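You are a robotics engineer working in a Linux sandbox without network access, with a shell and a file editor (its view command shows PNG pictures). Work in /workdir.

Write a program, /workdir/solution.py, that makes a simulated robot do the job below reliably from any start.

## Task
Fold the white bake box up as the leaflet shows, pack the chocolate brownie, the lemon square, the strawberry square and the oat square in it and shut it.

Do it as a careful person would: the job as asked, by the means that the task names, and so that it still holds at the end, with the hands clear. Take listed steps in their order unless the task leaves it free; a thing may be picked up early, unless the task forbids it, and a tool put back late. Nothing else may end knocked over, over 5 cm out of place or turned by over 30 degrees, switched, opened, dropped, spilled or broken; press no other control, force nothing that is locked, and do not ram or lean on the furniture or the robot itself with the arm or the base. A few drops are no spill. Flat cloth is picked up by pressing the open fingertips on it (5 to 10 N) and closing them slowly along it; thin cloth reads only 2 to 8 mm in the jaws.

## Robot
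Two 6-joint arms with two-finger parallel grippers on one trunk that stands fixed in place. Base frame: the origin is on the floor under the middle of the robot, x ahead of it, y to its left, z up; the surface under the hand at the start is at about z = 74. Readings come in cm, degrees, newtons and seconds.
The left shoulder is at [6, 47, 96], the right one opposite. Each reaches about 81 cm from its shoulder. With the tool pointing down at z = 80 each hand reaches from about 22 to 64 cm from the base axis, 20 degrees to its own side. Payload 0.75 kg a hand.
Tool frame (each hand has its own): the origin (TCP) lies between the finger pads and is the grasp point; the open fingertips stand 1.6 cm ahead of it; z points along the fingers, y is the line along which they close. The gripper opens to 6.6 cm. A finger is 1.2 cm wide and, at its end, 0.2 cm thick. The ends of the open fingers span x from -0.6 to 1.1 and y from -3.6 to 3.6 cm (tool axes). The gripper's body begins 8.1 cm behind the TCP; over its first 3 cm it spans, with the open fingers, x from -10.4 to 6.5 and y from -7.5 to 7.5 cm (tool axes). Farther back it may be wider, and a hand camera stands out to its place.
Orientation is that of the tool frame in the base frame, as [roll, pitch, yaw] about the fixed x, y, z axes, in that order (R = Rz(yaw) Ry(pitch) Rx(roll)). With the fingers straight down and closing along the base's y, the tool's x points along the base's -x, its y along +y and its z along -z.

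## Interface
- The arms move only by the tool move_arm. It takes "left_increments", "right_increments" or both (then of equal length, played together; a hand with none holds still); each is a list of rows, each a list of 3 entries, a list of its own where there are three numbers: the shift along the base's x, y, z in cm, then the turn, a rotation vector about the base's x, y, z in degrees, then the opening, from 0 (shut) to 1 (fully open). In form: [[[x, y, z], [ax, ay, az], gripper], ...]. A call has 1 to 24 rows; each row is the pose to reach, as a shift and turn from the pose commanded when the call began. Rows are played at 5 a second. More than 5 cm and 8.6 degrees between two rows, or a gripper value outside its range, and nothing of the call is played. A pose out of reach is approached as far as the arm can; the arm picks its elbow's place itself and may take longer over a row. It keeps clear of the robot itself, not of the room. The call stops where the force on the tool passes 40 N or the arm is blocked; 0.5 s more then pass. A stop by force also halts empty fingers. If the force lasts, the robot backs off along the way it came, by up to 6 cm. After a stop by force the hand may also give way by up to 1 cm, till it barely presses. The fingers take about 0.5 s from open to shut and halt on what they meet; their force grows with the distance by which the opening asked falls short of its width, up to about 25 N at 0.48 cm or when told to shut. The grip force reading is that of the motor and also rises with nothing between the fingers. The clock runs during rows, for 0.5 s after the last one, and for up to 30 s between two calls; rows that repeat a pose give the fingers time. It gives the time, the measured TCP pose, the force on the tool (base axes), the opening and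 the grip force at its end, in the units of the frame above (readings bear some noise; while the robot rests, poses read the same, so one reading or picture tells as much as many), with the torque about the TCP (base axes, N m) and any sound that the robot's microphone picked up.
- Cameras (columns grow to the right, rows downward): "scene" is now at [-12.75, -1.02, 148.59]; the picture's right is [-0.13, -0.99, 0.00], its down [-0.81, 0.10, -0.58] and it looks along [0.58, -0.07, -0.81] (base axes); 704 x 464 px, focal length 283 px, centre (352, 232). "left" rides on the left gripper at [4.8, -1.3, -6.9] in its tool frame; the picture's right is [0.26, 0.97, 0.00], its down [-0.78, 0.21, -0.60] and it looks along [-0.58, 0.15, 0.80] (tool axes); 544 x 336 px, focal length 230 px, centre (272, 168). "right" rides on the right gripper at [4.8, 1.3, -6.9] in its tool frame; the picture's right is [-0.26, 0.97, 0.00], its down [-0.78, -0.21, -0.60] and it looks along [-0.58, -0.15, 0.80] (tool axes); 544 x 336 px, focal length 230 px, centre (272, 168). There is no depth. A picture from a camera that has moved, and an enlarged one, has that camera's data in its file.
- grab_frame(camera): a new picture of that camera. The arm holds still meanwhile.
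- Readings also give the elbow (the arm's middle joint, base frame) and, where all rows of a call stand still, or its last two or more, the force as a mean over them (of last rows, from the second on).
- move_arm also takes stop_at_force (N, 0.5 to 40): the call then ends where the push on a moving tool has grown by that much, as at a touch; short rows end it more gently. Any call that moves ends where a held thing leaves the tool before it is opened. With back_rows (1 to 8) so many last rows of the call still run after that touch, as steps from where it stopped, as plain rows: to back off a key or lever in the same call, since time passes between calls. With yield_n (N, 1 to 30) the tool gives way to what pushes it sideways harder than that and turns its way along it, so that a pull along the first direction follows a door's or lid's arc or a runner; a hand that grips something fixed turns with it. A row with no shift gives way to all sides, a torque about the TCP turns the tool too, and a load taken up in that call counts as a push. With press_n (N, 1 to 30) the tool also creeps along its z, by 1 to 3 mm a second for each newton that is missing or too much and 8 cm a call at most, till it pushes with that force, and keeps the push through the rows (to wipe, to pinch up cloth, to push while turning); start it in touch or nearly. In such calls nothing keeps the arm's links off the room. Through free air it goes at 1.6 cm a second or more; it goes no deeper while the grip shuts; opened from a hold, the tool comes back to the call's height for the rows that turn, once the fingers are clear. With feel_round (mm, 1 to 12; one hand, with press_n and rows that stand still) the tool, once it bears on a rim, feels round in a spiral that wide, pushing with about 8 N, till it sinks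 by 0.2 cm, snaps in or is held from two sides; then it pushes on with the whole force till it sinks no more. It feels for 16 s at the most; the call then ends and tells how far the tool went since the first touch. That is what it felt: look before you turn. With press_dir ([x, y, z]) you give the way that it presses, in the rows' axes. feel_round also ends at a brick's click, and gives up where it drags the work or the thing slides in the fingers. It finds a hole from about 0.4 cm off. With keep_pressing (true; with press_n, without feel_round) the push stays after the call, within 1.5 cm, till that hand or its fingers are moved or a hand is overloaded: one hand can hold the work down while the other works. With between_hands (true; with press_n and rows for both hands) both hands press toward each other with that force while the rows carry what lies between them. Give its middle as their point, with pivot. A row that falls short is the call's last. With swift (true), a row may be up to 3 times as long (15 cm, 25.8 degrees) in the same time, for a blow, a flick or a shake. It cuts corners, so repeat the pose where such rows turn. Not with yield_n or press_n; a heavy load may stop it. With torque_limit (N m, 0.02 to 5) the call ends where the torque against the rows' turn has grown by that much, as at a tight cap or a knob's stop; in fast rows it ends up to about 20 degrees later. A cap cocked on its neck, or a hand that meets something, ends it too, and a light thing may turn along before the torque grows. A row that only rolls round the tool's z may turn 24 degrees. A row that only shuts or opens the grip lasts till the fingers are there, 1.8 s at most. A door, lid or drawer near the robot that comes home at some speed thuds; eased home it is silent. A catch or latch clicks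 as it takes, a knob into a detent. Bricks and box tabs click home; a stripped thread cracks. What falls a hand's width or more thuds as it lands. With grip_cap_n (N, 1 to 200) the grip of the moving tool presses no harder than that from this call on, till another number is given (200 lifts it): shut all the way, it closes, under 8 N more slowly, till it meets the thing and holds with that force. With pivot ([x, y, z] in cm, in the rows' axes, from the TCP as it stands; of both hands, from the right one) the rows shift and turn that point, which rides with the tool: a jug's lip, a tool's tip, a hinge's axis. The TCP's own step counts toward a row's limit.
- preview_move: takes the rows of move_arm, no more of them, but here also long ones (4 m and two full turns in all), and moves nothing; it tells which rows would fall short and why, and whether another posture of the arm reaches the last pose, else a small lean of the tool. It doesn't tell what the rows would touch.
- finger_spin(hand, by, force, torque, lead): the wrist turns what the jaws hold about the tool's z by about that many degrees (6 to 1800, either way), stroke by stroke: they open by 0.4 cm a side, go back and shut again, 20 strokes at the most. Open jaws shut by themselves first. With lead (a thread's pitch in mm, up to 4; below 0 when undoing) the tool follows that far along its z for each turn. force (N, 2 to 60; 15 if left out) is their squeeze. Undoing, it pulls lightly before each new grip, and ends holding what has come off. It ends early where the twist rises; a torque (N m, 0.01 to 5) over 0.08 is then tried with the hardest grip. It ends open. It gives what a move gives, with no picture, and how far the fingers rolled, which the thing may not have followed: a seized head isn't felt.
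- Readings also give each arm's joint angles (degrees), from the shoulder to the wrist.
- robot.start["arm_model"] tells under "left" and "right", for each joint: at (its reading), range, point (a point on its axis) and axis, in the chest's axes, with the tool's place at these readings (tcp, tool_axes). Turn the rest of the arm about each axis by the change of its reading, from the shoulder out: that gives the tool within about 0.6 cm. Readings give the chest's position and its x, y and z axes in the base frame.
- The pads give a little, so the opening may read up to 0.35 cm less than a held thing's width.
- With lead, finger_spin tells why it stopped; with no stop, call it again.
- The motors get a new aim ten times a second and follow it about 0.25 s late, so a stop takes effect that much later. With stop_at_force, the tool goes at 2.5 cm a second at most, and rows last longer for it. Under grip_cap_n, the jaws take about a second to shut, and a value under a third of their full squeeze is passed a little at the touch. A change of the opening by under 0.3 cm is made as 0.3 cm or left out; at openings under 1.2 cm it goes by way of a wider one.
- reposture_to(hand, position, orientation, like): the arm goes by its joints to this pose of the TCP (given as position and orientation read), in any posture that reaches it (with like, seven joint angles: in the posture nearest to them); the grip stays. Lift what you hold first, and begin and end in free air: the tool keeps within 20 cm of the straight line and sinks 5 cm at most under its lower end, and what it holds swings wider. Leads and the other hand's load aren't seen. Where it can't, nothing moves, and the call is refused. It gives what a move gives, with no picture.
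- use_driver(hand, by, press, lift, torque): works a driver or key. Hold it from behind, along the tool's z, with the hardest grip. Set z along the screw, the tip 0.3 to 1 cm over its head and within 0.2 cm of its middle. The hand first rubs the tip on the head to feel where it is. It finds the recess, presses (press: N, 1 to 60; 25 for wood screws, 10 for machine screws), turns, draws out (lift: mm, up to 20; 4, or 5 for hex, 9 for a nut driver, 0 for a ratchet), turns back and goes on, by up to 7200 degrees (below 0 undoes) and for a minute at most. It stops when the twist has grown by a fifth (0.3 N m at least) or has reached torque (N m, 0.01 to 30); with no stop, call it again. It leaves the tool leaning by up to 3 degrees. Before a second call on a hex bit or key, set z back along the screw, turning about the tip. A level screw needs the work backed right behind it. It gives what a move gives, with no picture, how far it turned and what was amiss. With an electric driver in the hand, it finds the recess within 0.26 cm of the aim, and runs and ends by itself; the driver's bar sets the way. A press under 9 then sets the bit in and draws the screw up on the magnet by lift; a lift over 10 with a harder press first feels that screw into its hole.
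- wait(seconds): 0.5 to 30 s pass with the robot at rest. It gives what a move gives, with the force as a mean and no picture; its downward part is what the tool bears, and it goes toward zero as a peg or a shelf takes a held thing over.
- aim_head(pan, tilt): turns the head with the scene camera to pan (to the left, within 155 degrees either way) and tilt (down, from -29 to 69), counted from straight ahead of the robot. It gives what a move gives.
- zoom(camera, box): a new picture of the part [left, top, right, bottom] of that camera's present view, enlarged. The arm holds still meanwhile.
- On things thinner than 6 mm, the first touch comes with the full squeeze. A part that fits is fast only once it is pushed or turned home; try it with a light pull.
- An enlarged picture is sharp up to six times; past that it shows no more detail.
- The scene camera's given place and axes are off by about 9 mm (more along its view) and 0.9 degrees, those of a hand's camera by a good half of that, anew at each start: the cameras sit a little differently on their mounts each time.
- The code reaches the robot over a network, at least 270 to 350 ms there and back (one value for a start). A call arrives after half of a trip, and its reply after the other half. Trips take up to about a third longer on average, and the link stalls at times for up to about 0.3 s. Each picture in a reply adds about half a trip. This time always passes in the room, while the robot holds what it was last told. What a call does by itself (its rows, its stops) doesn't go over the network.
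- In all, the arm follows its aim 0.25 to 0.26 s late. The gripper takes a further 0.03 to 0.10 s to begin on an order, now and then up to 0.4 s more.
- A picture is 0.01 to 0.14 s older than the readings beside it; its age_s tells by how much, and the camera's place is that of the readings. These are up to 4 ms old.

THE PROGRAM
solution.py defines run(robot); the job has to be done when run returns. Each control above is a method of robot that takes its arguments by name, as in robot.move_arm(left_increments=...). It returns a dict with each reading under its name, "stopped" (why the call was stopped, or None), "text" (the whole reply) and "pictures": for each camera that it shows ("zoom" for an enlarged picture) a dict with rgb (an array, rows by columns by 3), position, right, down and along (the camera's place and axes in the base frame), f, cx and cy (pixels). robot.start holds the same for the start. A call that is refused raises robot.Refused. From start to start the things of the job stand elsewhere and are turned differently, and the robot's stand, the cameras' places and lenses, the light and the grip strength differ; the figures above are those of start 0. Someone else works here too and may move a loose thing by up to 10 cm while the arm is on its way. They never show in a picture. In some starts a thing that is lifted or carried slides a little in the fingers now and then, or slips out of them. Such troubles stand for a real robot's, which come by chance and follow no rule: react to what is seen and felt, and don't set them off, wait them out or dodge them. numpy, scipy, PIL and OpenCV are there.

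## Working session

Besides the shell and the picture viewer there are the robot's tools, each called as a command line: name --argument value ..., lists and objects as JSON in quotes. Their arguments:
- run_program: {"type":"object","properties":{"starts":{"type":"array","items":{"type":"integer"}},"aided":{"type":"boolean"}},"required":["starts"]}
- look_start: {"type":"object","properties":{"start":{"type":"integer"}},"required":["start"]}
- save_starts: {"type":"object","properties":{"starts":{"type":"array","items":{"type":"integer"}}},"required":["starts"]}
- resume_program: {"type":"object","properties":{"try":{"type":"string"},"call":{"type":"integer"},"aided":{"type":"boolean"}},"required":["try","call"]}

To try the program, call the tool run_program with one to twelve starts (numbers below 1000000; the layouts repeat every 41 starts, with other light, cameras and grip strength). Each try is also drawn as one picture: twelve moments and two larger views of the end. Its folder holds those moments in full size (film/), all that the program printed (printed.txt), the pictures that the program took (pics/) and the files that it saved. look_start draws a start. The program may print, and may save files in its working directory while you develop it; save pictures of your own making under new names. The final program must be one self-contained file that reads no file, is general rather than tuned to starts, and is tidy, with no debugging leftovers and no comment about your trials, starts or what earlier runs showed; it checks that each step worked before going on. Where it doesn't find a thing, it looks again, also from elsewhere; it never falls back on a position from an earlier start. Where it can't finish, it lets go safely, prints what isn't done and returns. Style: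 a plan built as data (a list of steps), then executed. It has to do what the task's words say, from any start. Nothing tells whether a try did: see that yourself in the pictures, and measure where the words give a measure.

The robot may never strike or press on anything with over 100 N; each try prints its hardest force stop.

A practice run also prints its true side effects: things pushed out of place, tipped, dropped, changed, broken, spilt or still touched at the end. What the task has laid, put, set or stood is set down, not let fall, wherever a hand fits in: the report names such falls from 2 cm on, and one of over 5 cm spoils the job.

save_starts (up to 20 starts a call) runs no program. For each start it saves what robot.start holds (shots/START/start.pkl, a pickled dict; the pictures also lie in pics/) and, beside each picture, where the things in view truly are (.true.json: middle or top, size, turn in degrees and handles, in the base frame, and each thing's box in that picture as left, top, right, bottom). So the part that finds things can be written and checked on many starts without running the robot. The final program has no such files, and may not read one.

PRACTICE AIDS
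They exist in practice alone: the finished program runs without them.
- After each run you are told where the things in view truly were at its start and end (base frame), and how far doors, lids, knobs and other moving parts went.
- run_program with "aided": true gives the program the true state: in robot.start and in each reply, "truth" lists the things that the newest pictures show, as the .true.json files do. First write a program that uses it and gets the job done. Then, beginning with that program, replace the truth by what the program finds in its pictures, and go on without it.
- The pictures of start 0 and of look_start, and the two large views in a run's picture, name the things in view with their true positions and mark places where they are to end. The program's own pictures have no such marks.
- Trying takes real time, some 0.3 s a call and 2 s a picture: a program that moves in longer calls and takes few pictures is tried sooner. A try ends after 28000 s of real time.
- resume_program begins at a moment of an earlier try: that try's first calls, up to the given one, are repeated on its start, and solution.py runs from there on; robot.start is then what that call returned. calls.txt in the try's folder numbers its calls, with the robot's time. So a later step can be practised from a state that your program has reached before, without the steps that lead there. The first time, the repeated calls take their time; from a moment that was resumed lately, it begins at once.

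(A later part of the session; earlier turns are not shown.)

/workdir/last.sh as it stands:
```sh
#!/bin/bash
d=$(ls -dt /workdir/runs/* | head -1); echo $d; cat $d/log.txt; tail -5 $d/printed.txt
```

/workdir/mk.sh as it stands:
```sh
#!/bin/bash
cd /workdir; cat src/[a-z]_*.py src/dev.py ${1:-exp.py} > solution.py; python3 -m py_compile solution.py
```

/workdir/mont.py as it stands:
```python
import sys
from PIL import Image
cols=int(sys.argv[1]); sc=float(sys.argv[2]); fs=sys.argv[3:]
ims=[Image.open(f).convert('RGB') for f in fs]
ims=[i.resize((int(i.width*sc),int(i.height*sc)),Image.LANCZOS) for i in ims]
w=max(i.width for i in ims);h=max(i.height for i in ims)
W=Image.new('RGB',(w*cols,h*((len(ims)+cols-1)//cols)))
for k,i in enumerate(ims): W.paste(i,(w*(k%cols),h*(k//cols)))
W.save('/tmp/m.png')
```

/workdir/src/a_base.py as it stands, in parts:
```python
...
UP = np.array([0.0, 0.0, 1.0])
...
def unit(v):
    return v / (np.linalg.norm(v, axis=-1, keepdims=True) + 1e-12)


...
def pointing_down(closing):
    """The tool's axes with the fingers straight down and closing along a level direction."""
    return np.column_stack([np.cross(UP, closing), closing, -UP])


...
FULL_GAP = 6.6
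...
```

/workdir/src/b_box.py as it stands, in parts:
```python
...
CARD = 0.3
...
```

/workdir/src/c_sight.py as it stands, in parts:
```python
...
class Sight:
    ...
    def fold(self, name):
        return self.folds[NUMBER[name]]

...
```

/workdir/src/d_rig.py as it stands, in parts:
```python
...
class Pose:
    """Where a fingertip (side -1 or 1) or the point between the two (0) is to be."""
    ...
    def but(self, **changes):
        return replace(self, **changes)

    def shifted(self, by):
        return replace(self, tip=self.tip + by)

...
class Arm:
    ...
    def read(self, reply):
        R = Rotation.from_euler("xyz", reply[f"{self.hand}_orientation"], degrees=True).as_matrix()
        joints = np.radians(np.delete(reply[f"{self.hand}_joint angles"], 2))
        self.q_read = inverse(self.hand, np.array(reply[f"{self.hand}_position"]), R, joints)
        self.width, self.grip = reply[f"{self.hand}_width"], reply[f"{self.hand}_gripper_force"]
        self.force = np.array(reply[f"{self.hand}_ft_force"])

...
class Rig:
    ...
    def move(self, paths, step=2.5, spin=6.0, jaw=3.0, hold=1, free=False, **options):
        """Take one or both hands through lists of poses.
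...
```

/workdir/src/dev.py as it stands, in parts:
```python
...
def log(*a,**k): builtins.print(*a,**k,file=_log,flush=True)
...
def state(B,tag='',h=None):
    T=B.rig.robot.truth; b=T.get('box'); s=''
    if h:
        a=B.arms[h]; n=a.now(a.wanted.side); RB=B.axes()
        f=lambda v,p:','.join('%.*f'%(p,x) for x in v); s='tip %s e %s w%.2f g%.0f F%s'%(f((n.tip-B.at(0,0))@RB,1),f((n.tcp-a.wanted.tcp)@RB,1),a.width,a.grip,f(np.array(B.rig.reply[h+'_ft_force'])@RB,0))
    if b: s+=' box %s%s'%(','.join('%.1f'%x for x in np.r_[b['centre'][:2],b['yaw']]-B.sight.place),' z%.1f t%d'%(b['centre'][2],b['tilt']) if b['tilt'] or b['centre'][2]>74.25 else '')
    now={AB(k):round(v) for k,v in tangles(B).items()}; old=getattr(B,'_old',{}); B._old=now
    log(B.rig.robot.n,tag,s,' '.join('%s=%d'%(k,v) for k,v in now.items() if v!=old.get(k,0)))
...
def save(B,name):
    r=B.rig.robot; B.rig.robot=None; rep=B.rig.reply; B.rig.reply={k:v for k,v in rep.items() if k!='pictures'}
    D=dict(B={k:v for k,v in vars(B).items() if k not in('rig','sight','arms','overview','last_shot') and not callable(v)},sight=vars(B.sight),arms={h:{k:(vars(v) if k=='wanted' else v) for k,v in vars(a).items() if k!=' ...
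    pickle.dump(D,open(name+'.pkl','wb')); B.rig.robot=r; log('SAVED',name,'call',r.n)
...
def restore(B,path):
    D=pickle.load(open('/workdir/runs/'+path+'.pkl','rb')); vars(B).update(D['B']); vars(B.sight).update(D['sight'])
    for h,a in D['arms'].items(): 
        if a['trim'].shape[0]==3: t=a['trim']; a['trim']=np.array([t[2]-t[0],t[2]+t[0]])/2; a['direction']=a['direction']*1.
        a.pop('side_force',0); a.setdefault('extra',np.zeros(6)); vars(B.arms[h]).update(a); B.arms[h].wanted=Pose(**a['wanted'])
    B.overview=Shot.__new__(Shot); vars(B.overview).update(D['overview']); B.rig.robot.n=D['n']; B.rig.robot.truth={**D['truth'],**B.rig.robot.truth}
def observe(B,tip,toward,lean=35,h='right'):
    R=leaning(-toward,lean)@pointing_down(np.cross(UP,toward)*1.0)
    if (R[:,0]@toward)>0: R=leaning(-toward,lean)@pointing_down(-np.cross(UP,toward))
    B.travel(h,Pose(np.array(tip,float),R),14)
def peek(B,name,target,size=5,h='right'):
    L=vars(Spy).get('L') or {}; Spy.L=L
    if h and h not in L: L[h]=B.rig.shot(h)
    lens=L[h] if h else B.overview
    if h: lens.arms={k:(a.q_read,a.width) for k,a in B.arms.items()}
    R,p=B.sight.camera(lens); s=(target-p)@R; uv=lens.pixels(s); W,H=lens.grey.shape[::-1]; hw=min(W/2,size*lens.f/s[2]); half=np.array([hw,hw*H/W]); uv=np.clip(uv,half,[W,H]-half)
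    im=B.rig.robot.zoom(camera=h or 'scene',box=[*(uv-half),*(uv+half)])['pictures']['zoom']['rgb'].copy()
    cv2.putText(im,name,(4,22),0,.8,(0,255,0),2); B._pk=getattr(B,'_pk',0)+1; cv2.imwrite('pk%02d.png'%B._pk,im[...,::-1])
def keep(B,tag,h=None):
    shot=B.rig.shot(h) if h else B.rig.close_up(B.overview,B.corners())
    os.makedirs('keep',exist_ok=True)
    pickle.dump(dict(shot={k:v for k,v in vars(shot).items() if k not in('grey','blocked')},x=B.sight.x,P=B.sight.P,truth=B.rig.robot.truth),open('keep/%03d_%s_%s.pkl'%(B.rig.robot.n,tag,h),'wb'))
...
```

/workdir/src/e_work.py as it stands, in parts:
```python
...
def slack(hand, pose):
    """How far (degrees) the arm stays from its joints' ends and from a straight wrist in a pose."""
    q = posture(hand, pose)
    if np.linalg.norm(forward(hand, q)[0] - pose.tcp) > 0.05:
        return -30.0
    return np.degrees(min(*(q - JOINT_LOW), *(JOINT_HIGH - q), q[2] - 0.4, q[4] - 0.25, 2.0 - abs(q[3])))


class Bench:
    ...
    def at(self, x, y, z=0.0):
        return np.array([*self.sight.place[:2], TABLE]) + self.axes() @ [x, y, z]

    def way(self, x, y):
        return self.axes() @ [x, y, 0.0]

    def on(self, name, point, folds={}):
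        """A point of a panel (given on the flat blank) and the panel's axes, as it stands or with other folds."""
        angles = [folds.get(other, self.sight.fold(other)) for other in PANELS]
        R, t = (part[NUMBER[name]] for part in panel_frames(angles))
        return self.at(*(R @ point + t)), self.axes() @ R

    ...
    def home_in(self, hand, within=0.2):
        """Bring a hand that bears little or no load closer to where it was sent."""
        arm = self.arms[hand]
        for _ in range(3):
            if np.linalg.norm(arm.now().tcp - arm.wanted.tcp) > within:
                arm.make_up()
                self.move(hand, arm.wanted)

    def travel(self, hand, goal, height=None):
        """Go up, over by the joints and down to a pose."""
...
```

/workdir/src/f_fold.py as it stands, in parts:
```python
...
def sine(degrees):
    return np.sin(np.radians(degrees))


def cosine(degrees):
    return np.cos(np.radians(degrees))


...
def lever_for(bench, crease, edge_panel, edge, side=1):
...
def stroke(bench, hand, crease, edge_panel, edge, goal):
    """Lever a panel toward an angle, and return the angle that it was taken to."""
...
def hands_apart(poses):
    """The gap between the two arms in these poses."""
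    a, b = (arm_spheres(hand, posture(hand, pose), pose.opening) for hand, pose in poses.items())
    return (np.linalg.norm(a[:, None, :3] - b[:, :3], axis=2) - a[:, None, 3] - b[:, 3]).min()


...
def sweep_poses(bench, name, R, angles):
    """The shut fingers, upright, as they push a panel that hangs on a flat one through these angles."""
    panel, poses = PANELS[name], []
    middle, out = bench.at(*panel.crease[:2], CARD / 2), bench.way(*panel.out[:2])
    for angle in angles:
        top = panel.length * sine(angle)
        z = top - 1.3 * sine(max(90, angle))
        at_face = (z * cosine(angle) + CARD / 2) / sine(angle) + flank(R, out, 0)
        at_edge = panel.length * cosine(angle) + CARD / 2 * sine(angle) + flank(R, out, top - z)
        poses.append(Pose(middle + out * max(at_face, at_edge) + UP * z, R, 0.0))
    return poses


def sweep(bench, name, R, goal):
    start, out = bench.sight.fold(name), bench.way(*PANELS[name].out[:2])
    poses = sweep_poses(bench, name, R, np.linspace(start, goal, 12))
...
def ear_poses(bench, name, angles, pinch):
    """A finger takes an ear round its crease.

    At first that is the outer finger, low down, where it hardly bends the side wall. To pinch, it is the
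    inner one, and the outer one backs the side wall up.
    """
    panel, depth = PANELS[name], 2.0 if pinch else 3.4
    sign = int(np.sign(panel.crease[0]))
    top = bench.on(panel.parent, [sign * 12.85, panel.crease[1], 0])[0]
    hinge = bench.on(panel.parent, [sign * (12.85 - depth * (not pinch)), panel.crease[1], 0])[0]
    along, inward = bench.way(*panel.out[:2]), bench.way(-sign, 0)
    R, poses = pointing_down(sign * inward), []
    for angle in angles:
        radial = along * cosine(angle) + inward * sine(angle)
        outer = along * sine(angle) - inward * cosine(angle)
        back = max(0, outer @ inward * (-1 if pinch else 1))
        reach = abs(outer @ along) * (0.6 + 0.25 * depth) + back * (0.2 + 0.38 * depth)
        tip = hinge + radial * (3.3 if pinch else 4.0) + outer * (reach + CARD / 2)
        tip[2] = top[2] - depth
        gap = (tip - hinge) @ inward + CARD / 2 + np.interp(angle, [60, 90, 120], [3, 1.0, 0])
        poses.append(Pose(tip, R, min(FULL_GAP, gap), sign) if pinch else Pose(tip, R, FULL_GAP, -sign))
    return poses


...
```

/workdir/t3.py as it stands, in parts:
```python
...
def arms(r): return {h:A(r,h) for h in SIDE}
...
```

resume_program --try "044_start8" --call 163 --aided true

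```text
start 8: the program ran to its end; ended at 572 s after 81 calls; force stops 0; side effects: none; picture: runs/046_start8/film.png
truly, at the start (base frame, cm): white bake box middle [40.4, 20.9, 74.1], turned -14.0 degrees; chocolate brownie middle [62.3, -30.2, 76.2], turned 37.0 degrees; white bake box inside top [40.4, 21.1, 74.3], turned -14.0 degrees; lemon square middle [57.0, -23.9, 76.2], turned 30.0 degrees; strawberry square middle [53.0, -16.6, 76.2], turned 36.0 degrees; oat square middle [47.8, -10.3, 76.2], turned 32.0 degrees; white bake box front wall middle [37.8, 10.1, 74.1], turned to -0.0 degrees (shut 90.0, open 0.0); white bake box wall top middle [37.1, 7.4, 74.1], turned to -0.0 degrees (shut 90.0, open 0.0); white bake box left front ear middle [27.4, 12.5, 74.1], turned to -0.0 degrees (shut 90.0, open 0.0); white bake box inner wall middle [36.5, 4.7, 74.1], turned to 0.0 degrees (shut 90.0, open 0.0); white bake box left side middle [30.1, 23.4, 74.1], turned to 0.0 degrees (shut 90.0, open 0.0); white bake box right front ear middle [48.1, 7.5, 74.1], turned to -0.0 degrees (shut 90.0, open 0.0); slate board middle [55.0, -20.2, 74.6], turned 34.0 degrees; white bake box right side middle [50.7, 18.4, 74.1], turned to 0.0 degrees (shut 90.0, open 0.0); white bake box back wall middle [43.0, 31.7, 74.1], turned to -0.0 degrees (shut 90.0, open 0.0); white bake box left back ear middle [32.7, 34.2, 74.1], turned to 0.0 degrees (shut 90.0, open 0.0)
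truly, at the end (base frame, cm): white bake box middle [40.1, 20.5, 74.2], turned -24.0 degrees; chocolate brownie middle [62.3, -30.2, 76.2], turned 37.0 degrees; white bake box inside top [40.2, 20.6, 74.3], turned -24.0 degrees; lemon square middle [57.0, -23.9, 76.2], turned 30.0 degrees; strawberry square middle [53.0, -16.6, 76.2], turned 36.0 degrees; oat square middle [47.8, -10.3, 76.2], turned 32.0 degrees; white bake box right front ear middle [42.0, 10.4, 77.2], turned to 87.1 degrees (shut 90.0, open 0.0); white bake box right side middle [48.0, 17.0, 76.6], turned to 77.4 degrees (shut 90.0, open 0.0); white bake box front wall middle [35.6, 10.3, 74.2], turned to -0.1 degrees (shut 90.0, open 0.0); white bake box wall top middle [34.4, 7.8, 74.2], turned to 0.0 degrees (shut 90.0, open 0.0); white bake box inner wall middle [33.3, 5.3, 74.2], turned to 0.1 degrees (shut 90.0, open 0.0); white bake box left front ear middle [31.5, 15.0, 77.0], turned to 86.3 degrees (shut 90.0, open 0.0); white bake box right back ear middle [49.0, 25.7, 77.1], turned to 88.9 degrees (shut 90.0, open 0.0); white bake box left side middle [32.4, 23.9, 76.6], turned to 82.5 degrees (shut 90.0, open 0.0); white bake box left back ear middle [38.3, 30.6, 76.9], turned to 86.7 degrees (shut 90.0, open 0.0); white bake box back wall middle [44.6, 30.7, 74.2], turned to 0.0 degrees (shut 90.0, open 0.0)
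truly, parts that move: white bake box front wall turns from 90 (shut) to 0 (open) degrees: -0 at the start, -0.5 to 1.6 on the way, -0.1 at the end; white bake box wall top turns from 90 (shut) to 0 (open) degrees: -0 at the start, -0.2 to -0 on the way, 0 at the end; white bake box left front ear turns from 90 (shut) to 0 (open) degrees: -0 at the start, -13 to 165 on the way, 86.3 at the end; white bake box inner wall turns from 90 (shut) to 0 (open) degrees: 0 at the start, 0 to 0.4 on the way, 0.1 at the end; white bake box left side turns from 90 (shut) to 0 (open) degrees: 0 at the start, 0 to 96.1 on the way, 82.5 at the end; white bake box right front ear turns from 90 (shut) to 0 (open) degrees: -0 at the start, -15.1 to 164.4 on the way, 87.1 at the end; white bake box right side turns from 90 (shut) to 0 (open) degrees: 0 at the start, 0 to 143.9 on the way, 77.4 at the end; white bake box back wall turns from 90 (shut) to 0 (open) degrees: -0 at the start, -7.1 to 0.1 on the way, 0 at the end
```

```bash
cd /workdir; ./last.sh | cut -c1-150 | head -60
```

```text
/workdir/runs/046_start8
holder -0.09701632870202737 [-0.    0.67 -0.74] [ 0.   -0.74 -0.67]
166 hold tip -0.3,-16.3,0.8 e -0.3,-0.0,0.1 w6.61 g0 F-2,-2,15 box 0.5,-0.0,-0.0 
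169  sweep [ 1.37 -0.67  0.01] tip 9.4,0.1,3.8 e 0.2,0.1,0.1 w0.00 g9 F8,-1,-2 box 0.5,-0.0,-0.0 rs=82
170  sweep [ 0.22  1.46 -0.  ] tip 7.0,0.1,3.6 e 0.4,0.1,0.5 w0.00 g10 F8,0,-1 box 0.5,-0.0,-0.0 rs=111
171  sweep [-0.05  1.78 -0.02] tip 6.2,0.1,2.2 e 0.7,0.1,0.8 w0.00 g10 F5,1,7 box 0.5,-0.0,-0.0 rfe=-1 rs=135 rbe=-1
174  sweep [4.78 2.78 0.02] tip 5.9,0.1,1.8 e 0.5,0.1,0.4 w0.00 g10 F-1,7,19 box 0.5,-0.0,-0.0 rfe=-15 rs=144 rbe=-15
  look failed (np.int64(18), 29)
176 rest tip -0.2,-16.3,0.8 e -0.3,0.0,0.1 w6.61 g0 F-1,-4,18 box 0.6,-0.0,0.0 rfe=-3 rs=82 rbe=-3
SAVED held call 177
179  ear [-1.1  -1.19  0.  ] tip -8.0,12.4,1.3 e -0.0,0.0,-0.1 w6.61 g0 F-4,-0,1 box 0.6,-0.0,0.0 ls=85 lbe=11
180  ear [-0.74  2.39  0.02] tip -5.7,11.8,1.3 e -0.2,0.2,-0.1 w6.61 g0 F-5,2,1 box 0.6,-0.0,0.0 bw=-1 lbe=44 lid=1
181  ear [ 2.19 16.62  0.41] tip -4.2,11.1,1.6 e -0.3,2.0,0.1 w6.61 g0 F-11,19,9 box 1.0,-0.3,-1.0 z74.4 t2 fw=2 ls=96 bw=-7 lbe=59 lid=6
183 rest left back ear  box 0.5,-0.0,0.1 fw=0 bw=-1 lbe=33 lid=1
185  ear [-2.62 -0.04  0.01] tip -5.9,11.9,1.4 e -0.0,-0.1,-0.0 w6.61 g0 F-5,-0,1 box 0.5,-0.0,0.1 lbe=48 lid=0
186  ear [-2.22  1.55  0.02] tip -4.4,10.8,1.4 e -0.0,0.1,-0.0 w6.61 g0 F-4,1,1 box 0.5,-0.0,0.1 ls=90 lbe=73
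187  ear [-1.81  2.8   0.02] tip -3.5,9.1,1.4 e 0.1,0.2,-0.1 w6.61 g0 F-5,2,1 box 0.5,-0.0,0.1 ls=92 lbe=102
189 rest left back ear  box 0.5,-0.1,0.2 bw=0 lbe=53
191  ear [-2.15 -0.72 -0.  ] tip -5.1,10.6,3.0 e -0.0,-0.0,0.2 w5.14 g0 F-3,1,1 box 0.5,-0.1,0.2 ls=84 lbe=76
192  ear [ 1.24 -0.37  0.  ] tip -4.7,7.8,2.9 e -0.1,0.1,0.0 w3.53 g0 F-4,3,1 box 0.5,-0.1,0.2 ls=92 lbe=115
193  ear [1.47 0.93 0.  ] tip -6.6,5.5,2.8 e 0.1,0.2,-0.0 w1.44 g0 F4,2,0 box 0.6,-0.1,0.2 ls=93 lbe=163
195 rest left back ear  box 0.5,-0.1,0.5 ls=85 lbe=87
197  ear [-0.14  0.38 -0.  ] tip 7.8,12.2,1.6 e 0.2,-0.1,0.2 w6.61 g0 F6,0,-2 box 0.5,-0.1,0.5 rbe=12
198  ear [ 0.62 -0.47  0.  ] tip 5.6,11.5,1.5 e 0.3,0.1,0.1 w6.61 g0 F5,2,-2 box 0.5,-0.1,0.5 bw=-1 rbe=46
199  ear [2.95 3.47 0.05] tip 4.5,9.3,1.9 e 0.5,0.4,0.4 w6.61 g0 F3,2,-3 box 0.4,-0.0,0.5 z74.3 t1 fw=1 rs=92 bw=-2 lbe=94 lid=1 rbe=100
201 rest right back ear  box 0.5,-0.0,0.1 fw=0 bw=-1 lbe=87 lid=0 rbe=51
203  ear [-0.29  0.15 -0.  ] tip 5.4,10.7,3.0 e 0.2,0.0,0.1 w4.90 g0 F5,1,-2 box 0.5,-0.0,0.1 rs=82 bw=0 rbe=73
204  ear [2.28 3.17 0.03] tip 4.9,8.9,3.1 e 0.3,1.1,0.2 w3.64 g1 F5,6,-2 box 0.5,-0.0,0.1 rs=85 rbe=98
205  ear [ 4.87 11.46  0.31] tip 7.4,8.3,3.2 e 0.7,3.0,0.4 w1.50 g3 F-2,16,4 box 1.0,-0.4,-1.9 z74.3 t1 fw=1 rs=91 bw=-1 rbe=110
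207 rest right back ear  box 0.6,-0.1,-0.0 fw=0 rs=81 bw=0 rbe=60
209  ear [-2.01 -0.71  0.  ] tip 6.0,10.2,2.8 e 0.2,-0.1,0.0 w4.83 g0 F4,1,-2 box 0.6,-0.1,-0.0 rs=82 rbe=80
210  ear [1.79 0.21 0.01] tip 5.6,7.7,2.8 e 0.2,0.2,0.0 w3.64 g0 F6,0,-2 box 0.6,-0.1,-0.0 rs=80 rbe=117
211  ear [-3.99  3.92  0.02] tip 7.8,5.3,3.0 e 0.2,0.0,0.2 w1.40 g0 F-5,1,1 box 0.6,-0.1,-0.0 rs=76 rbe=168
213 rest right back ear  box 0.6,-0.1,-0.1 rbe=89
215  ear [-5.17  3.13  0.04] tip -7.8,-12.6,1.6 e 0.1,-0.2,0.2 w6.58 g0 F-4,2,1 box 0.6,-0.1,-0.1 lfe=11 ls=87
216  ear [-1.21 -1.66  0.01] tip -5.6,-11.8,1.5 e -0.1,-0.2,0.0 w6.58 g1 F-5,2,1 box 0.6,-0.1,-0.1 lfe=50 ls=92
217  ear [-7.14 -2.18  0.08] tip -3.9,-9.6,1.7 e -0.1,-0.7,0.2 w6.58 g1 F1,-5,-1 box 0.7,-0.1,-0.1 lfe=97
  look failed (np.int64(75), 218)
219 rest left front ear  box 0.6,-0.0,0.0 lfe=49 ls=86
221  ear [-3.89 -1.5   0.02] tip -5.7,-11.0,3.0 e 0.1,-0.1,0.1 w4.93 g0 F-3,1,1 box 0.6,-0.0,0.0 lfe=70
222  ear [-0.61  1.28  0.  ] tip -5.0,-8.0,2.9 e 0.0,-0.2,0.1 w3.64 g0 F3,-3,-2 box 0.6,-0.0,0.0 lfe=114 ls=89
223  ear [-0.94  0.86  0.  ] tip -7.3,-5.5,2.9 e 0.0,-0.2,0.0 w1.19 g1 F3,-3,-2 box 0.6,-0.0,0.0 lfe=165 ls=88
225 rest left front ear  box 0.6,-0.1,0.1 lfe=86 ls=83
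227  ear [-0.86  2.02  0.01] tip 7.8,-12.3,1.2 e 0.1,0.1,-0.1 w6.61 g0 F7,-2,-3 box 1.4,-0.7,0.1 rfe=24 rs=92
228  ear [-0.95  1.02  0.  ] tip 5.6,-11.5,1.3 e 0.1,-0.1,0.0 w6.61 g0 F6,-4,-2 box 1.4,-0.7,0.1 rfe=66
229  ear [-3.96 -2.17  0.03] tip 4.1,-9.4,1.5 e 0.1,-0.4,0.2 w6.61 g0 F6,-4,-1 box 1.4,-0.6,0.1 lfe=109 ls=82 rfe=104
231 rest right front ear  box 0.7,-0.0,0.0 lfe=86 rfe=54 rs=82
233  ear [ 0.39 -0.51 -0.  ] tip 5.9,-10.6,2.6 e -0.0,-0.1,-0.2 w4.93 g0 F6,-3,-2 box 0.7,-0.0,0.0 rfe=78 rs=83
234  ear [-0.17 -1.73  0.01] tip 5.2,-7.9,2.7 e -0.1,-0.2,-0.1 w3.71 g0 F6,-2,-2 box 0.7,-0.0,0.0 rfe=115 rs=82
235  ear [-1.47 -1.72  0.01] tip 7.7,-5.7,3.0 e 0.1,-0.3,0.2 w1.40 g0 F-6,0,0 box 0.7,-0.0,0.0 rfe=164 rs=79
237 rest right front ear  box 0.6,-0.2,-0.1 rfe=87 rs=77
243 free  box 0.6,-0.2,0.1 
SAVED ears call 244
```

```bash
cd /workdir
python3 - <<'E'
s=open('src/f_fold.py').read()
a=s.index("    for angle in angles:\n        radial = along"); b=s.index("        gap = (tip - hinge) @ inward")
s=s[:a]+'''    for angle in angles:
        radial = along * cosine(angle) + inward * sine(angle)
        outer = along * sine(angle) - inward * cosine(angle)
        back = 0.2 + 0.38 * depth
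        if pinch:
            corner = radial * 2.7 + (inward if angle < 90 else radial) * back + inward * np.interp(angle, [60, 95, 130, 160], [0, -0.5, -0.5, 0])
        else:
            corner = radial * 3.4 + (radial - inward) * back * 0.5 * (angle > 90) - inward * np.interp(angle, [20, 70], [0, 0.6])
        tip = hinge + corner + along * (0.6 + 0.25 * depth) * np.interp(angle, [0, 15], [0.5, 1]) + outer * CARD / 2
        tip[2] = top[2] - depth
'''+s[b:]
open('src/f_fold.py','w').write(s)
s=open('src/dev.py').read()
s+='''
def crease(B,h,name,ep,edge,target,tries=7,goal=None):
    for k in range(tries):
        r=stroke(B,h,name,ep,np.array([*edge,0.]),goal or (target+7)/.59)
        B.check(h); a=lever_for(B,name,ep,np.array([*edge,0.])).start; state(B,' rest %.0f'%a)
        if os.getcwd()=='/tmp/mock': break
        if a>target-4: break
'''
open('src/dev.py','w').write(s)
E
cat > exp.py <<'E'
def main(B):
    restore(B,'046_start8/ears'); h='left'
    crease(B,h,'wall top','inner wall',(0,-18.9),84,5,170)
    peek(B,'inner',B.at(0,-8,2),14,None); keep(B,'inner')
    save(B,'inner')
E
./mk.sh; python3 mock.py 8 2>&1 | tail -3; cat /tmp/mock/log.txt | cut -c1-150 | tail -5
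```

```text
mock ok; limit rows 0 [] []
248 wt pinch 0 d0.8 r42 tip 0.0,-12.7,0.3 e 0.0,-0.0,-0.0 w6.15 g0 F0,0,0 box 0.6,-0.0,0.0 lfe=0 ls=0 rfe=0 rs=0 lbe=0
250  to 48 w5.93 tip 0.0,-12.7,0.4 e 0.0,0.0,-0.0 w5.93 g0 F0,0,0 box 0.6,-0.0,0.0 
252  rest 0  box 0.6,-0.0,0.0 
SAVED inner call 254
```

resume_program --try "046_start8" --call 244 --aided true

```text
start 8: the program ran to its end; ended at 669 s after 44 calls; force stops 0; side effects: none; picture: runs/047_start8/film.png
truly, at the start (base frame, cm): white bake box middle [40.4, 20.9, 74.1], turned -14.0 degrees; chocolate brownie middle [62.3, -30.2, 76.2], turned 37.0 degrees; white bake box inside top [40.4, 21.1, 74.3], turned -14.0 degrees; lemon square middle [57.0, -23.9, 76.2], turned 30.0 degrees; strawberry square middle [53.0, -16.6, 76.2], turned 36.0 degrees; oat square middle [47.8, -10.3, 76.2], turned 32.0 degrees; white bake box front wall middle [37.8, 10.1, 74.1], turned to -0.0 degrees (shut 90.0, open 0.0); white bake box wall top middle [37.1, 7.4, 74.1], turned to -0.0 degrees (shut 90.0, open 0.0); white bake box left front ear middle [27.4, 12.5, 74.1], turned to -0.0 degrees (shut 90.0, open 0.0); white bake box inner wall middle [36.5, 4.7, 74.1], turned to 0.0 degrees (shut 90.0, open 0.0); white bake box left side middle [30.1, 23.4, 74.1], turned to 0.0 degrees (shut 90.0, open 0.0); white bake box right front ear middle [48.1, 7.5, 74.1], turned to -0.0 degrees (shut 90.0, open 0.0); slate board middle [55.0, -20.2, 74.6], turned 34.0 degrees; white bake box right side middle [50.7, 18.4, 74.1], turned to 0.0 degrees (shut 90.0, open 0.0); white bake box back wall middle [43.0, 31.7, 74.1], turned to -0.0 degrees (shut 90.0, open 0.0); white bake box left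 back ear middle [32.7, 34.2, 74.1], turned to 0.0 degrees (shut 90.0, open 0.0)
truly, at the end (base frame, cm): white bake box middle [40.6, 22.4, 74.2], turned -24.0 degrees; chocolate brownie middle [62.3, -30.2, 76.2], turned 37.0 degrees; white bake box inside top [40.6, 22.5, 74.3], turned -24.0 degrees; lemon square middle [57.0, -23.9, 76.2], turned 30.0 degrees; strawberry square middle [53.0, -16.6, 76.2], turned 36.0 degrees; oat square middle [47.8, -10.3, 76.2], turned 32.0 degrees; white bake box inner wall middle [34.7, 9.3, 76.6], turned to 82.8 degrees (shut 90.0, open 0.0); white bake box wall top middle [34.9, 9.7, 74.2], turned to 6.2 degrees (shut 90.0, open 0.0); white bake box front wall middle [36.0, 12.2, 74.1], turned to 0.0 degrees (shut 90.0, open 0.0); white bake box right front ear middle [42.4, 12.3, 77.2], turned to 86.9 degrees (shut 90.0, open 0.0); white bake box left front ear middle [32.0, 16.8, 77.0], turned to 86.1 degrees (shut 90.0, open 0.0); white bake box right side middle [48.5, 18.8, 76.6], turned to 77.4 degrees (shut 90.0, open 0.0); white bake box left side middle [32.8, 25.8, 76.6], turned to 82.5 degrees (shut 90.0, open 0.0); white bake box right back ear middle [49.4, 27.6, 77.1], turned to 88.7 degrees (shut 90.0, open 0.0); white bake box left back ear middle [38.7, 32.5, 76.9], turned to 86.6 degrees (shut 90.0, open 0.0); white bake box back wall middle [45.1, 32.5, 74.2], turned to -0.0 degrees (shut 90.0, open 0.0)
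truly, parts that move: white bake box front wall turns from 90 (shut) to 0 (open) degrees: -0 at the start, -0.5 to 1.6 on the way, 0 at the end; white bake box wall top turns from 90 (shut) to 0 (open) degrees: -0 at the start, -0.2 to 17.4 on the way, 6.2 at the end; white bake box left front ear turns from 90 (shut) to 0 (open) degrees: -0 at the start, -13 to 165 on the way, 86.1 at the end; white bake box inner wall turns from 90 (shut) to 0 (open) degrees: 0 at the start, -0.1 to 154.3 on the way, 82.8 at the end; white bake box left side turns from 90 (shut) to 0 (open) degrees: 0 at the start, 0 to 96.1 on the way, 82.5 at the end; white bake box right front ear turns from 90 (shut) to 0 (open) degrees: -0 at the start, -15.1 to 164.4 on the way, 86.9 at the end; white bake box right side turns from 90 (shut) to 0 (open) degrees: 0 at the start, 0 to 143.9 on the way, 77.4 at the end; white bake box back wall turns from 90 (shut) to 0 (open) degrees: -0 at the start, -7.1 to 0.1 on the way, -0 at the end
```

```bash
cd /workdir; ./last.sh | cut -c1-150 | head -60
```

```text
/workdir/runs/047_start8
248 wt pinch -0 d0.8 r42 tip -0.0,-12.9,0.2 e 0.0,-0.1,-0.1 w6.09 g13 F2,0,20 box 0.6,-0.2,0.2 
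250  to 47 w5.92 tip 0.1,-13.1,0.3 e 0.1,-0.3,-0.3 w5.42 g8 F3,-6,23 box 0.6,-0.2,0.2 wt=17 iw=35
252  rest 14  box 0.7,-0.1,0.3 wt=4 iw=13
256 wt pinch 14 d0.9 r42 tip -0.0,-12.7,0.2 e 0.0,0.0,-0.1 w5.95 g13 F0,-0,22 box 0.6,-0.1,0.3 
258  to 63 w5.71 tip 0.0,-12.9,0.4 e 0.1,-0.0,-0.3 w5.00 g7 F3,-5,21 box 0.6,-0.1,0.3 wt=12 iw=58
260  rest 27  box 0.6,-0.1,0.3 wt=5 iw=26
264 wt pinch 27 d1.6 r42 tip -0.0,-12.1,0.2 e -0.0,0.3,-0.1 w5.63 g5 F2,-0,22 box 0.6,-0.2,0.2 wt=7 iw=33
266  to 81 w5.36 tip 0.0,-12.1,0.3 e 0.0,0.2,-0.4 w4.41 g0 F1,-1,21 box 0.6,-0.2,0.2 wt=17 iw=76
268  rest 38  box 0.6,-0.1,0.2 wt=6 iw=37
272 wt pinch 38 d2.0 r42 tip 0.0,-11.6,0.2 e 0.0,0.3,-0.2 w5.42 g3 F-1,2,20 box 0.6,-0.2,0.2 wt=7 iw=44
274  rolled tip 0.1,-11.6,0.3 e 0.0,-0.0,-0.2 w4.44 g0 F-0,-1,22 box 0.6,-0.2,0.2 wt=15 iw=84
275  to 143 w1.39 tip -0.0,-12.0,0.3 e -0.0,-0.4,-0.1 w1.36 g0 F1,-6,18 box 0.6,-0.2,0.2 wt=14 iw=134
277  rest 68  box 0.6,-0.0,-0.0 wt=6 iw=70
281 wt pinch 68 d4.3 r42 tip -0.1,-9.3,0.2 e 0.0,-0.0,-0.1 w6.30 g0 F2,-2,19 box 0.6,-0.2,0.1 
283  rolled tip -0.0,-9.3,0.4 e 0.0,-0.1,-0.1 w6.02 g0 F-0,-2,18 box 0.6,-0.2,0.1 wt=9 iw=95
284  to 164 w1.56 tip -0.1,-9.7,0.3 e -0.1,-0.4,-0.2 w1.29 g0 F2,-6,20 box 0.6,-0.2,0.1 wt=13 iw=154
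  look failed (np.int64(67), 151)
286  rest 81  box 0.6,-0.0,0.0 wt=6 iw=83
SAVED inner call 288
```

```bash
cd /workdir
cat > exp.py <<'E'
def main(B):
    restore(B,'047_start8/inner'); h='left'
    crease(B,h,'front wall','wall top',(0,-14.25),48,4,100)
    observe(B,B.at(12,-20,7),unit(B.way(-.75,.65)),30)
    peek(B,'front',B.at(0,-9,3),9); peek(B,'front',B.at(0,-8,2),14,None); keep(B,'front')
    save(B,'front')
E
./mk.sh; python3 mock.py 8 2>&1 | tail -3; cat /tmp/mock/log.txt | cut -c1-150 | tail -5
```

```text
mock ok; limit rows 0 [] []
292 fw pinch 0 d0.5 r42 tip 0.0,-8.1,0.3 e 0.0,0.0,0.0 w6.15 g0 F0,0,0 box 0.6,-0.0,0.0 wt=0 lfe=0 iw=0 ls=0 rfe=0 rs=0 lbe=0
294  to 46 w6.01 tip 0.0,-8.1,0.4 e 0.0,0.0,-0.0 w6.01 g0 F0,0,0 box 0.6,-0.0,0.0 
296  rest 0  box 0.6,-0.0,0.0 
SAVED front call 302
```

resume_program --try "047_start8" --call 288 --aided true

```text
start 8: the program ran to its end; ended at 748 s after 39 calls; force stops 0; side effects: none; picture: runs/048_start8/film.png
truly, at the start (base frame, cm): white bake box middle [40.4, 20.9, 74.1], turned -14.0 degrees; chocolate brownie middle [62.3, -30.2, 76.2], turned 37.0 degrees; white bake box inside top [40.4, 21.1, 74.3], turned -14.0 degrees; lemon square middle [57.0, -23.9, 76.2], turned 30.0 degrees; strawberry square middle [53.0, -16.6, 76.2], turned 36.0 degrees; oat square middle [47.8, -10.3, 76.2], turned 32.0 degrees; white bake box front wall middle [37.8, 10.1, 74.1], turned to -0.0 degrees (shut 90.0, open 0.0); white bake box wall top middle [37.1, 7.4, 74.1], turned to -0.0 degrees (shut 90.0, open 0.0); white bake box left front ear middle [27.4, 12.5, 74.1], turned to -0.0 degrees (shut 90.0, open 0.0); white bake box inner wall middle [36.5, 4.7, 74.1],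 turned to 0.0 degrees (shut 90.0, open 0.0); white bake box left side middle [30.1, 23.4, 74.1], turned to 0.0 degrees (shut 90.0, open 0.0); white bake box right front ear middle [48.1, 7.5, 74.1], turned to -0.0 degrees (shut 90.0, open 0.0); slate board middle [55.0, -20.2, 74.6], turned 34.0 degrees; white bake box right side middle [50.7, 18.4, 74.1], turned to 0.0 degrees (shut 90.0, open 0.0); white bake box back wall middle [43.0, 31.7, 74.1], turned to -0.0 degrees (shut 90.0, open 0.0); white bake box left back ear middle [32.7, 34.2, 74.1], turned to 0.0 degrees (shut 90.0, open 0.0)
truly, at the end (base frame, cm): white bake box middle [40.6, 23.4, 74.2], turned -24.0 degrees; chocolate brownie middle [62.3, -30.2, 76.2], turned 37.0 degrees; white bake box inside top [40.7, 23.5, 74.3], turned -24.0 degrees; lemon square middle [57.0, -23.9, 76.2], turned 30.0 degrees; strawberry square middle [53.0, -16.6, 76.2], turned 36.0 degrees; oat square middle [47.8, -10.3, 76.2], turned 32.0 degrees; white bake box inner wall middle [36.3, 13.7, 80.1], turned to 78.9 degrees (shut 90.0, open 0.0); white bake box wall top middle [35.7, 12.3, 78.1], turned to 6.2 degrees (shut 90.0, open 0.0); white bake box front wall middle [36.4, 14.0, 76.0], turned to 48.3 degrees (shut 90.0, open 0.0); white bake box right front ear middle [42.5, 13.3, 77.2], turned to 87.1 degrees (shut 90.0, open 0.0); white bake box left front ear middle [32.0, 17.9, 77.0], turned to 86.3 degrees (shut 90.0, open 0.0); white bake box right side middle [48.5, 19.8, 76.6], turned to 77.7 degrees (shut 90.0, open 0.0); white bake box left side middle [32.9, 26.9, 76.6], turned to 82.1 degrees (shut 90.0, open 0.0); white bake box right back ear middle [49.5, 28.6, 77.1], turned to 88.7 degrees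 (shut 90.0, open 0.0); white bake box left back ear middle [38.8, 33.5, 77.0], turned to 86.5 degrees (shut 90.0, open 0.0); white bake box back wall middle [45.2, 33.5, 74.2], turned to -0.0 degrees (shut 90.0, open 0.0)
truly, parts that move: white bake box front wall turns from 90 (shut) to 0 (open) degrees: -0 at the start, -0.1 to 92.5 on the way, 48.3 at the end; white bake box wall top turns from 90 (shut) to 0 (open) degrees: -0 at the start, -0 to 17.4 on the way, 6.2 at the end; white bake box left front ear turns from 90 (shut) to 0 (open) degrees: -0 at the start, -0 to 107.7 on the way, 86.3 at the end; white bake box inner wall turns from 90 (shut) to 0 (open) degrees: 0 at the start, -0.1 to 154.3 on the way, 78.9 at the end; white bake box left side turns from 90 (shut) to 0 (open) degrees: 0 at the start, 0 to 82.5 on the way, 82.1 at the end; white bake box right front ear turns from 90 (shut) to 0 (open) degrees: -0 at the start, -0 to 101.1 on the way, 87.1 at the end; white bake box right side turns from 90 (shut) to 0 (open) degrees: 0 at the start, 0 to 77.7 on the way, 77.7 at the end; white bake box back wall turns from 90 (shut) to 0 (open) degrees: -0 at the start, -0.1 to -0 on the way, -0 at the end
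```

```bash
cd /workdir; ./last.sh | cut -c1-150 | head -60; python3 mont.py 2 0.8 $(ls -dt runs/* | head -1)/pk*.png
```

```text
/workdir/runs/048_start8
292 fw pinch 0 d0.5 r42 tip -0.0,-8.3,0.2 e 0.0,-0.2,-0.1 w6.16 g13 F3,-3,25 box 0.5,-0.3,0.2 iw=86
294  to 46 w5.95 tip 0.1,-8.5,0.3 e 0.1,-0.3,-0.2 w5.71 g6 F-0,-4,26 box 0.5,-0.2,0.2 fw=46 wt=9 iw=92
296  rest 19  box 0.5,-0.2,0.2 fw=18 wt=6 iw=83
  look failed (np.int64(74), 153)
300 fw pinch 19 d0.8 r42 tip -0.1,-7.9,0.2 e 0.0,0.1,-0.1 w5.84 g13 F2,0,25 box 0.6,-0.0,0.0 
302  to 67 w5.71 tip 0.0,-8.3,0.4 e 0.1,-0.2,-0.3 w5.11 g7 F2,-4,21 box 0.6,-0.0,0.0 fw=62
  look failed (np.int64(68), 144)
304  rest 26  box 0.6,-0.0,0.0 fw=26 wt=5
  look failed (np.int64(73), 149)
308 fw pinch 26 d1.2 r42 tip -0.0,-7.5,0.2 e 0.0,0.2,-0.1 w5.63 g4 F2,2,24 box 0.6,-0.0,0.0 fw=31
310  to 76 w5.61 tip 0.0,-7.6,0.3 e 0.0,0.1,-0.4 w4.76 g0 F-0,-2,20 box 0.6,-0.0,0.0 fw=79 lfe=88
312  rest 39  box 0.5,-0.1,0.2 fw=38 lfe=86
  look failed (np.int64(70), 148)
316 fw pinch 39 d1.6 r42 tip -0.0,-7.1,0.2 e -0.0,0.3,-0.1 w5.35 g3 F0,2,23 box 0.6,-0.1,0.0 fw=43 lbe=86
318  rolled tip 0.1,-7.2,0.4 e 0.0,-0.1,-0.1 w4.38 g0 F-2,-1,20 box 0.6,-0.1,0.0 fw=91 lfe=92 iw=81 rfe=94 rs=78
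319  to 100 w4.27 tip 0.1,-7.2,0.4 e 0.0,-0.2,-0.1 w4.17 g3 F1,-2,20 box 0.6,-0.1,0.0 fw=92 wt=7 lfe=108 iw=79 rfe=101
321  rest 49  box 0.5,-0.1,0.2 fw=48 wt=6 lfe=86 rfe=87
SAVED front call 327
```

View /tmp/m.png

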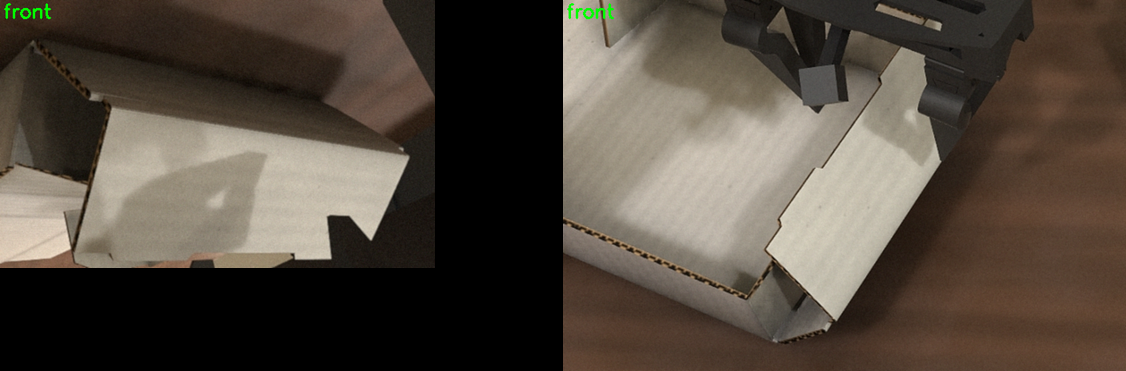

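```bash
cd /workdir
cat > exp.py <<'E'
def inner_point(B,fw,wt,total,r):
    p,R=B.on('inner wall',np.array([0,-14.25-r,-CARD/2]),{'front wall':fw,'wall top':wt,'inner wall':total-fw-wt})
    return p
def main(B):
    restore(B,'048_start8/front'); h='left'; arm=B.arms[h]
    inward=B.way(0,1)
    side=max((-1,1),key=lambda s:slack(h,Pose(B.at(0,-7,3),pointing_down(s*inward),side=s))); R=pointing_down(side*inward)
    fw,wt=B.sight.fold('front wall'),B.sight.fold('wall top'); tot=fw+wt+B.sight.fold('inner wall')
    def P(fw,wt,tot,r=3.8,gap=FULL_GAP): return Pose(inner_point(B,fw,wt,tot,r)-inward*0.2*(tot<180),R,gap,side)
    log('side',side,hands_apart({'left':P(fw,wt,tot),'right':B.arms['right'].wanted}))
    def pk(t): state(B,t,h); peek(B,t,B.at(4,-8,3),7)
    B.travel(h,P(fw,wt,tot).shifted(UP*3)); B.check(h)
    B.move(h,P(fw,wt,tot).shifted(UP*.5),hold=2); B.home_in(h); pk('start')
    B.move(h,P(fw,wt,tot),P(60,8,155),step=.5); state(B,'155',h)
    B.move(h,P(73,9,178),step=.5); pk('178')
    B.move(h,P(86,10,200),step=.5); state(B,'200',h)
    B.move(h,P(90,12,215),step=.5); pk('215')
    wall=B.at(0,-8.8)
    def Q(wt,tot,r=3.8,extra=0.):
        p=P(90,wt,tot,r); return p.but(gap=(p.tip-wall)@inward+extra)
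    B.move(h,Q(12,215),jaw=.5,grip_cap_n=15,hold=2); state(B,'backed',h)
    B.move(h,Q(15,228),Q(20,240),jaw=.3,step=.5,hold=2); pk('240')
    B.move(h,Q(30,255),jaw=.3,step=.5,hold=2); state(B,'255',h)
    last=Q(55,270).but(gap=0,width=1.0)
    B.move(h,last,hold=4); pk('squeezed')
    B.move(h,last.shifted(-UP*.5).but(push=-15*UP),hold=3); pk('pressed')
    B.move(h,last.but(gap=2.2,width=None,side=0,tip=last.tip-inward*.5),hold=2); state(B,'open',h)
    B.move(h,arm.wanted.shifted(UP*7)); pk('free')
    save(B,'rolled')
E
./mk.sh; python3 mock.py 8 2>&1 | tail -3; cat /tmp/mock/log.txt | cut -c1-150 | head -1
```

```text
mock ok; limit rows 0 [] []
side 1 0.8652242030185633
```

resume_program --try "048_start8" --call 327 --aided true

```text
start 8: the program ran to its end; ended at 771 s after 17 calls; force stops 1, the hardest at 40 N; side effects: bake box roll is still touched; bake box inner is still touched; picture: runs/049_start8/film.png
truly, at the start (base frame, cm): white bake box middle [40.4, 20.9, 74.1], turned -14.0 degrees; chocolate brownie middle [62.3, -30.2, 76.2], turned 37.0 degrees; white bake box inside top [40.4, 21.1, 74.3], turned -14.0 degrees; lemon square middle [57.0, -23.9, 76.2], turned 30.0 degrees; strawberry square middle [53.0, -16.6, 76.2], turned 36.0 degrees; oat square middle [47.8, -10.3, 76.2], turned 32.0 degrees; white bake box front wall middle [37.8, 10.1, 74.1], turned to -0.0 degrees (shut 90.0, open 0.0); white bake box wall top middle [37.1, 7.4, 74.1], turned to -0.0 degrees (shut 90.0, open 0.0); white bake box left front ear middle [27.4, 12.5, 74.1], turned to -0.0 degrees (shut 90.0, open 0.0); white bake box inner wall middle [36.5, 4.7, 74.1], turned to 0.0 degrees (shut 90.0, open 0.0); white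 bake box left side middle [30.1, 23.4, 74.1], turned to 0.0 degrees (shut 90.0, open 0.0); white bake box right front ear middle [48.1, 7.5, 74.1], turned to -0.0 degrees (shut 90.0, open 0.0); slate board middle [55.0, -20.2, 74.6], turned 34.0 degrees; white bake box right side middle [50.7, 18.4, 74.1], turned to 0.0 degrees (shut 90.0, open 0.0); white bake box back wall middle [43.0, 31.7, 74.1], turned to -0.0 degrees (shut 90.0, open 0.0); white bake box left back ear middle [32.7, 34.2, 74.1], turned to 0.0 degrees (shut 90.0, open 0.0)
truly, at the end (base frame, cm): white bake box middle [41.8, 22.2, 74.1], turned -24.0 degrees; chocolate brownie middle [62.3, -30.2, 76.2], turned 37.0 degrees; white bake box inside top [41.9, 22.4, 74.3], turned -24.0 degrees; lemon square middle [57.0, -23.9, 76.2], turned 30.0 degrees; strawberry square middle [53.0, -16.6, 76.2], turned 36.0 degrees; oat square middle [47.8, -10.3, 76.2], turned 32.0 degrees; white bake box inner wall middle [38.9, 15.5, 79.1], turned to 107.7 degrees (shut 90.0, open 0.0); white bake box wall top middle [37.9, 13.3, 79.3], turned to 7.8 degrees (shut 90.0, open 0.0); white bake box front wall middle [38.1, 13.8, 76.6], turned to 78.2 degrees (shut 90.0, open 0.0); white bake box right front ear middle [43.9, 13.5, 76.5], turned to 113.4 degrees (shut 90.0, open 0.0); white bake box right side middle [49.2, 18.9, 76.6], turned to 92.1 degrees (shut 90.0, open 0.0); white bake box left side middle [34.2, 25.6, 76.6], turned to 85.8 degrees (shut 90.0, open 0.0); white bake box right back ear middle [50.1, 27.7, 76.5], turned to 88.6 degrees (shut 90.0, open 0.0); white bake box left back ear middle [40.1, 32.2, 76.8], turned to 86.5 degrees (shut 90.0, open 0.0); white bake box back wall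 middle [46.3, 32.4, 74.1], turned to -0.0 degrees (shut 90.0, open 0.0); slate board middle [55.0, -20.2, 74.6], turned 34.0 degrees
truly, parts that move: white bake box front wall turns from 90 (shut) to 0 (open) degrees: -0 at the start, -0 to 92.5 on the way, 78.2 at the end; white bake box wall top turns from 90 (shut) to 0 (open) degrees: -0 at the start, -0 to 9.4 on the way, 7.8 at the end; white bake box left front ear turns from 90 (shut) to 0 (open) degrees: -0 at the start, -0 to 107.7 on the way, 88.1 at the end; white bake box inner wall turns from 90 (shut) to 0 (open) degrees: 0 at the start, 0 to 107.8 on the way, 107.7 at the end; white bake box left side turns from 90 (shut) to 0 (open) degrees: 0 at the start, 0 to 88.4 on the way, 85.8 at the end; white bake box right front ear turns from 90 (shut) to 0 (open) degrees: -0 at the start, -0 to 117.3 on the way, 113.4 at the end; white bake box right side turns from 90 (shut) to 0 (open) degrees: 0 at the start, 0 to 92.2 on the way, 92.1 at the end; white bake box back wall turns from 90 (shut) to 0 (open) degrees: -0 at the start, -0 to -0 on the way, -0 at the end
```

```bash
cd /workdir; ./last.sh | cut -c1-170 | head -60; python3 mont.py 4 0.55 $(ls -dt runs/* | head -1)/pk*.png
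```

```text
/workdir/runs/049_start8
side 1 0.8652242030185633
331 start tip 0.1,-10.0,7.7 e 0.1,-0.0,-0.0 w6.61 g0 F4,-2,-1 box 0.6,-0.1,0.2 
334 155 tip -0.2,-8.2,6.6 e -0.2,-0.0,-0.2 w6.61 g0 F4,-4,-1 box 0.7,0.2,0.2 fw=52 wt=7 iw=96
335 178 tip -0.2,-6.6,5.9 e -0.1,-0.0,0.1 w6.61 g0 F1,0,8 box 0.7,0.3,0.2 fw=64 iw=101 rfe=100 rs=79
337 200 tip -0.1,-5.3,4.8 e -0.1,-0.0,0.2 w6.61 g0 F-0,-0,10 box 0.8,0.3,0.2 fw=78 wt=8 lfe=101 iw=107 ls=88 rfe=117 rs=92
338 215 tip -0.0,-5.3,4.7 e -0.0,0.0,1.1 w6.61 g0 F-8,3,26 box 0.8,0.2,0.2 lfe=88 ls=86
340 backed tip 0.3,-5.6,4.8 e 0.2,-0.6,1.2 w4.13 g13 F-1,-3,9 box 1.0,-0.2,0.2 rfe=116
341 240 tip 0.9,-5.8,4.7 e 0.9,-0.2,2.3 w4.03 g14 F-14,5,28 box 1.5,-0.5,0.2 iw=108 rfe=115
343 255 tip 1.2,-6.0,4.7 e 1.1,0.0,2.7 w4.03 g14 F-14,9,34 box 1.6,-0.7,0.2 rfe=114
  !! 344 stops so far: 1, the hardest at 40 N stopped in row 3 (left hand): the force on the tool passed its limit at 40 N (the readings are from after the stop); the com
Traceback (most recent call last): | File "solution.py", line 1124, in run | File "solution.py", line 1181, in main | File "solution.py", line 766, in move | File "soluti
344 crash  box 1.8,-1.3,0.2 fw=79
```

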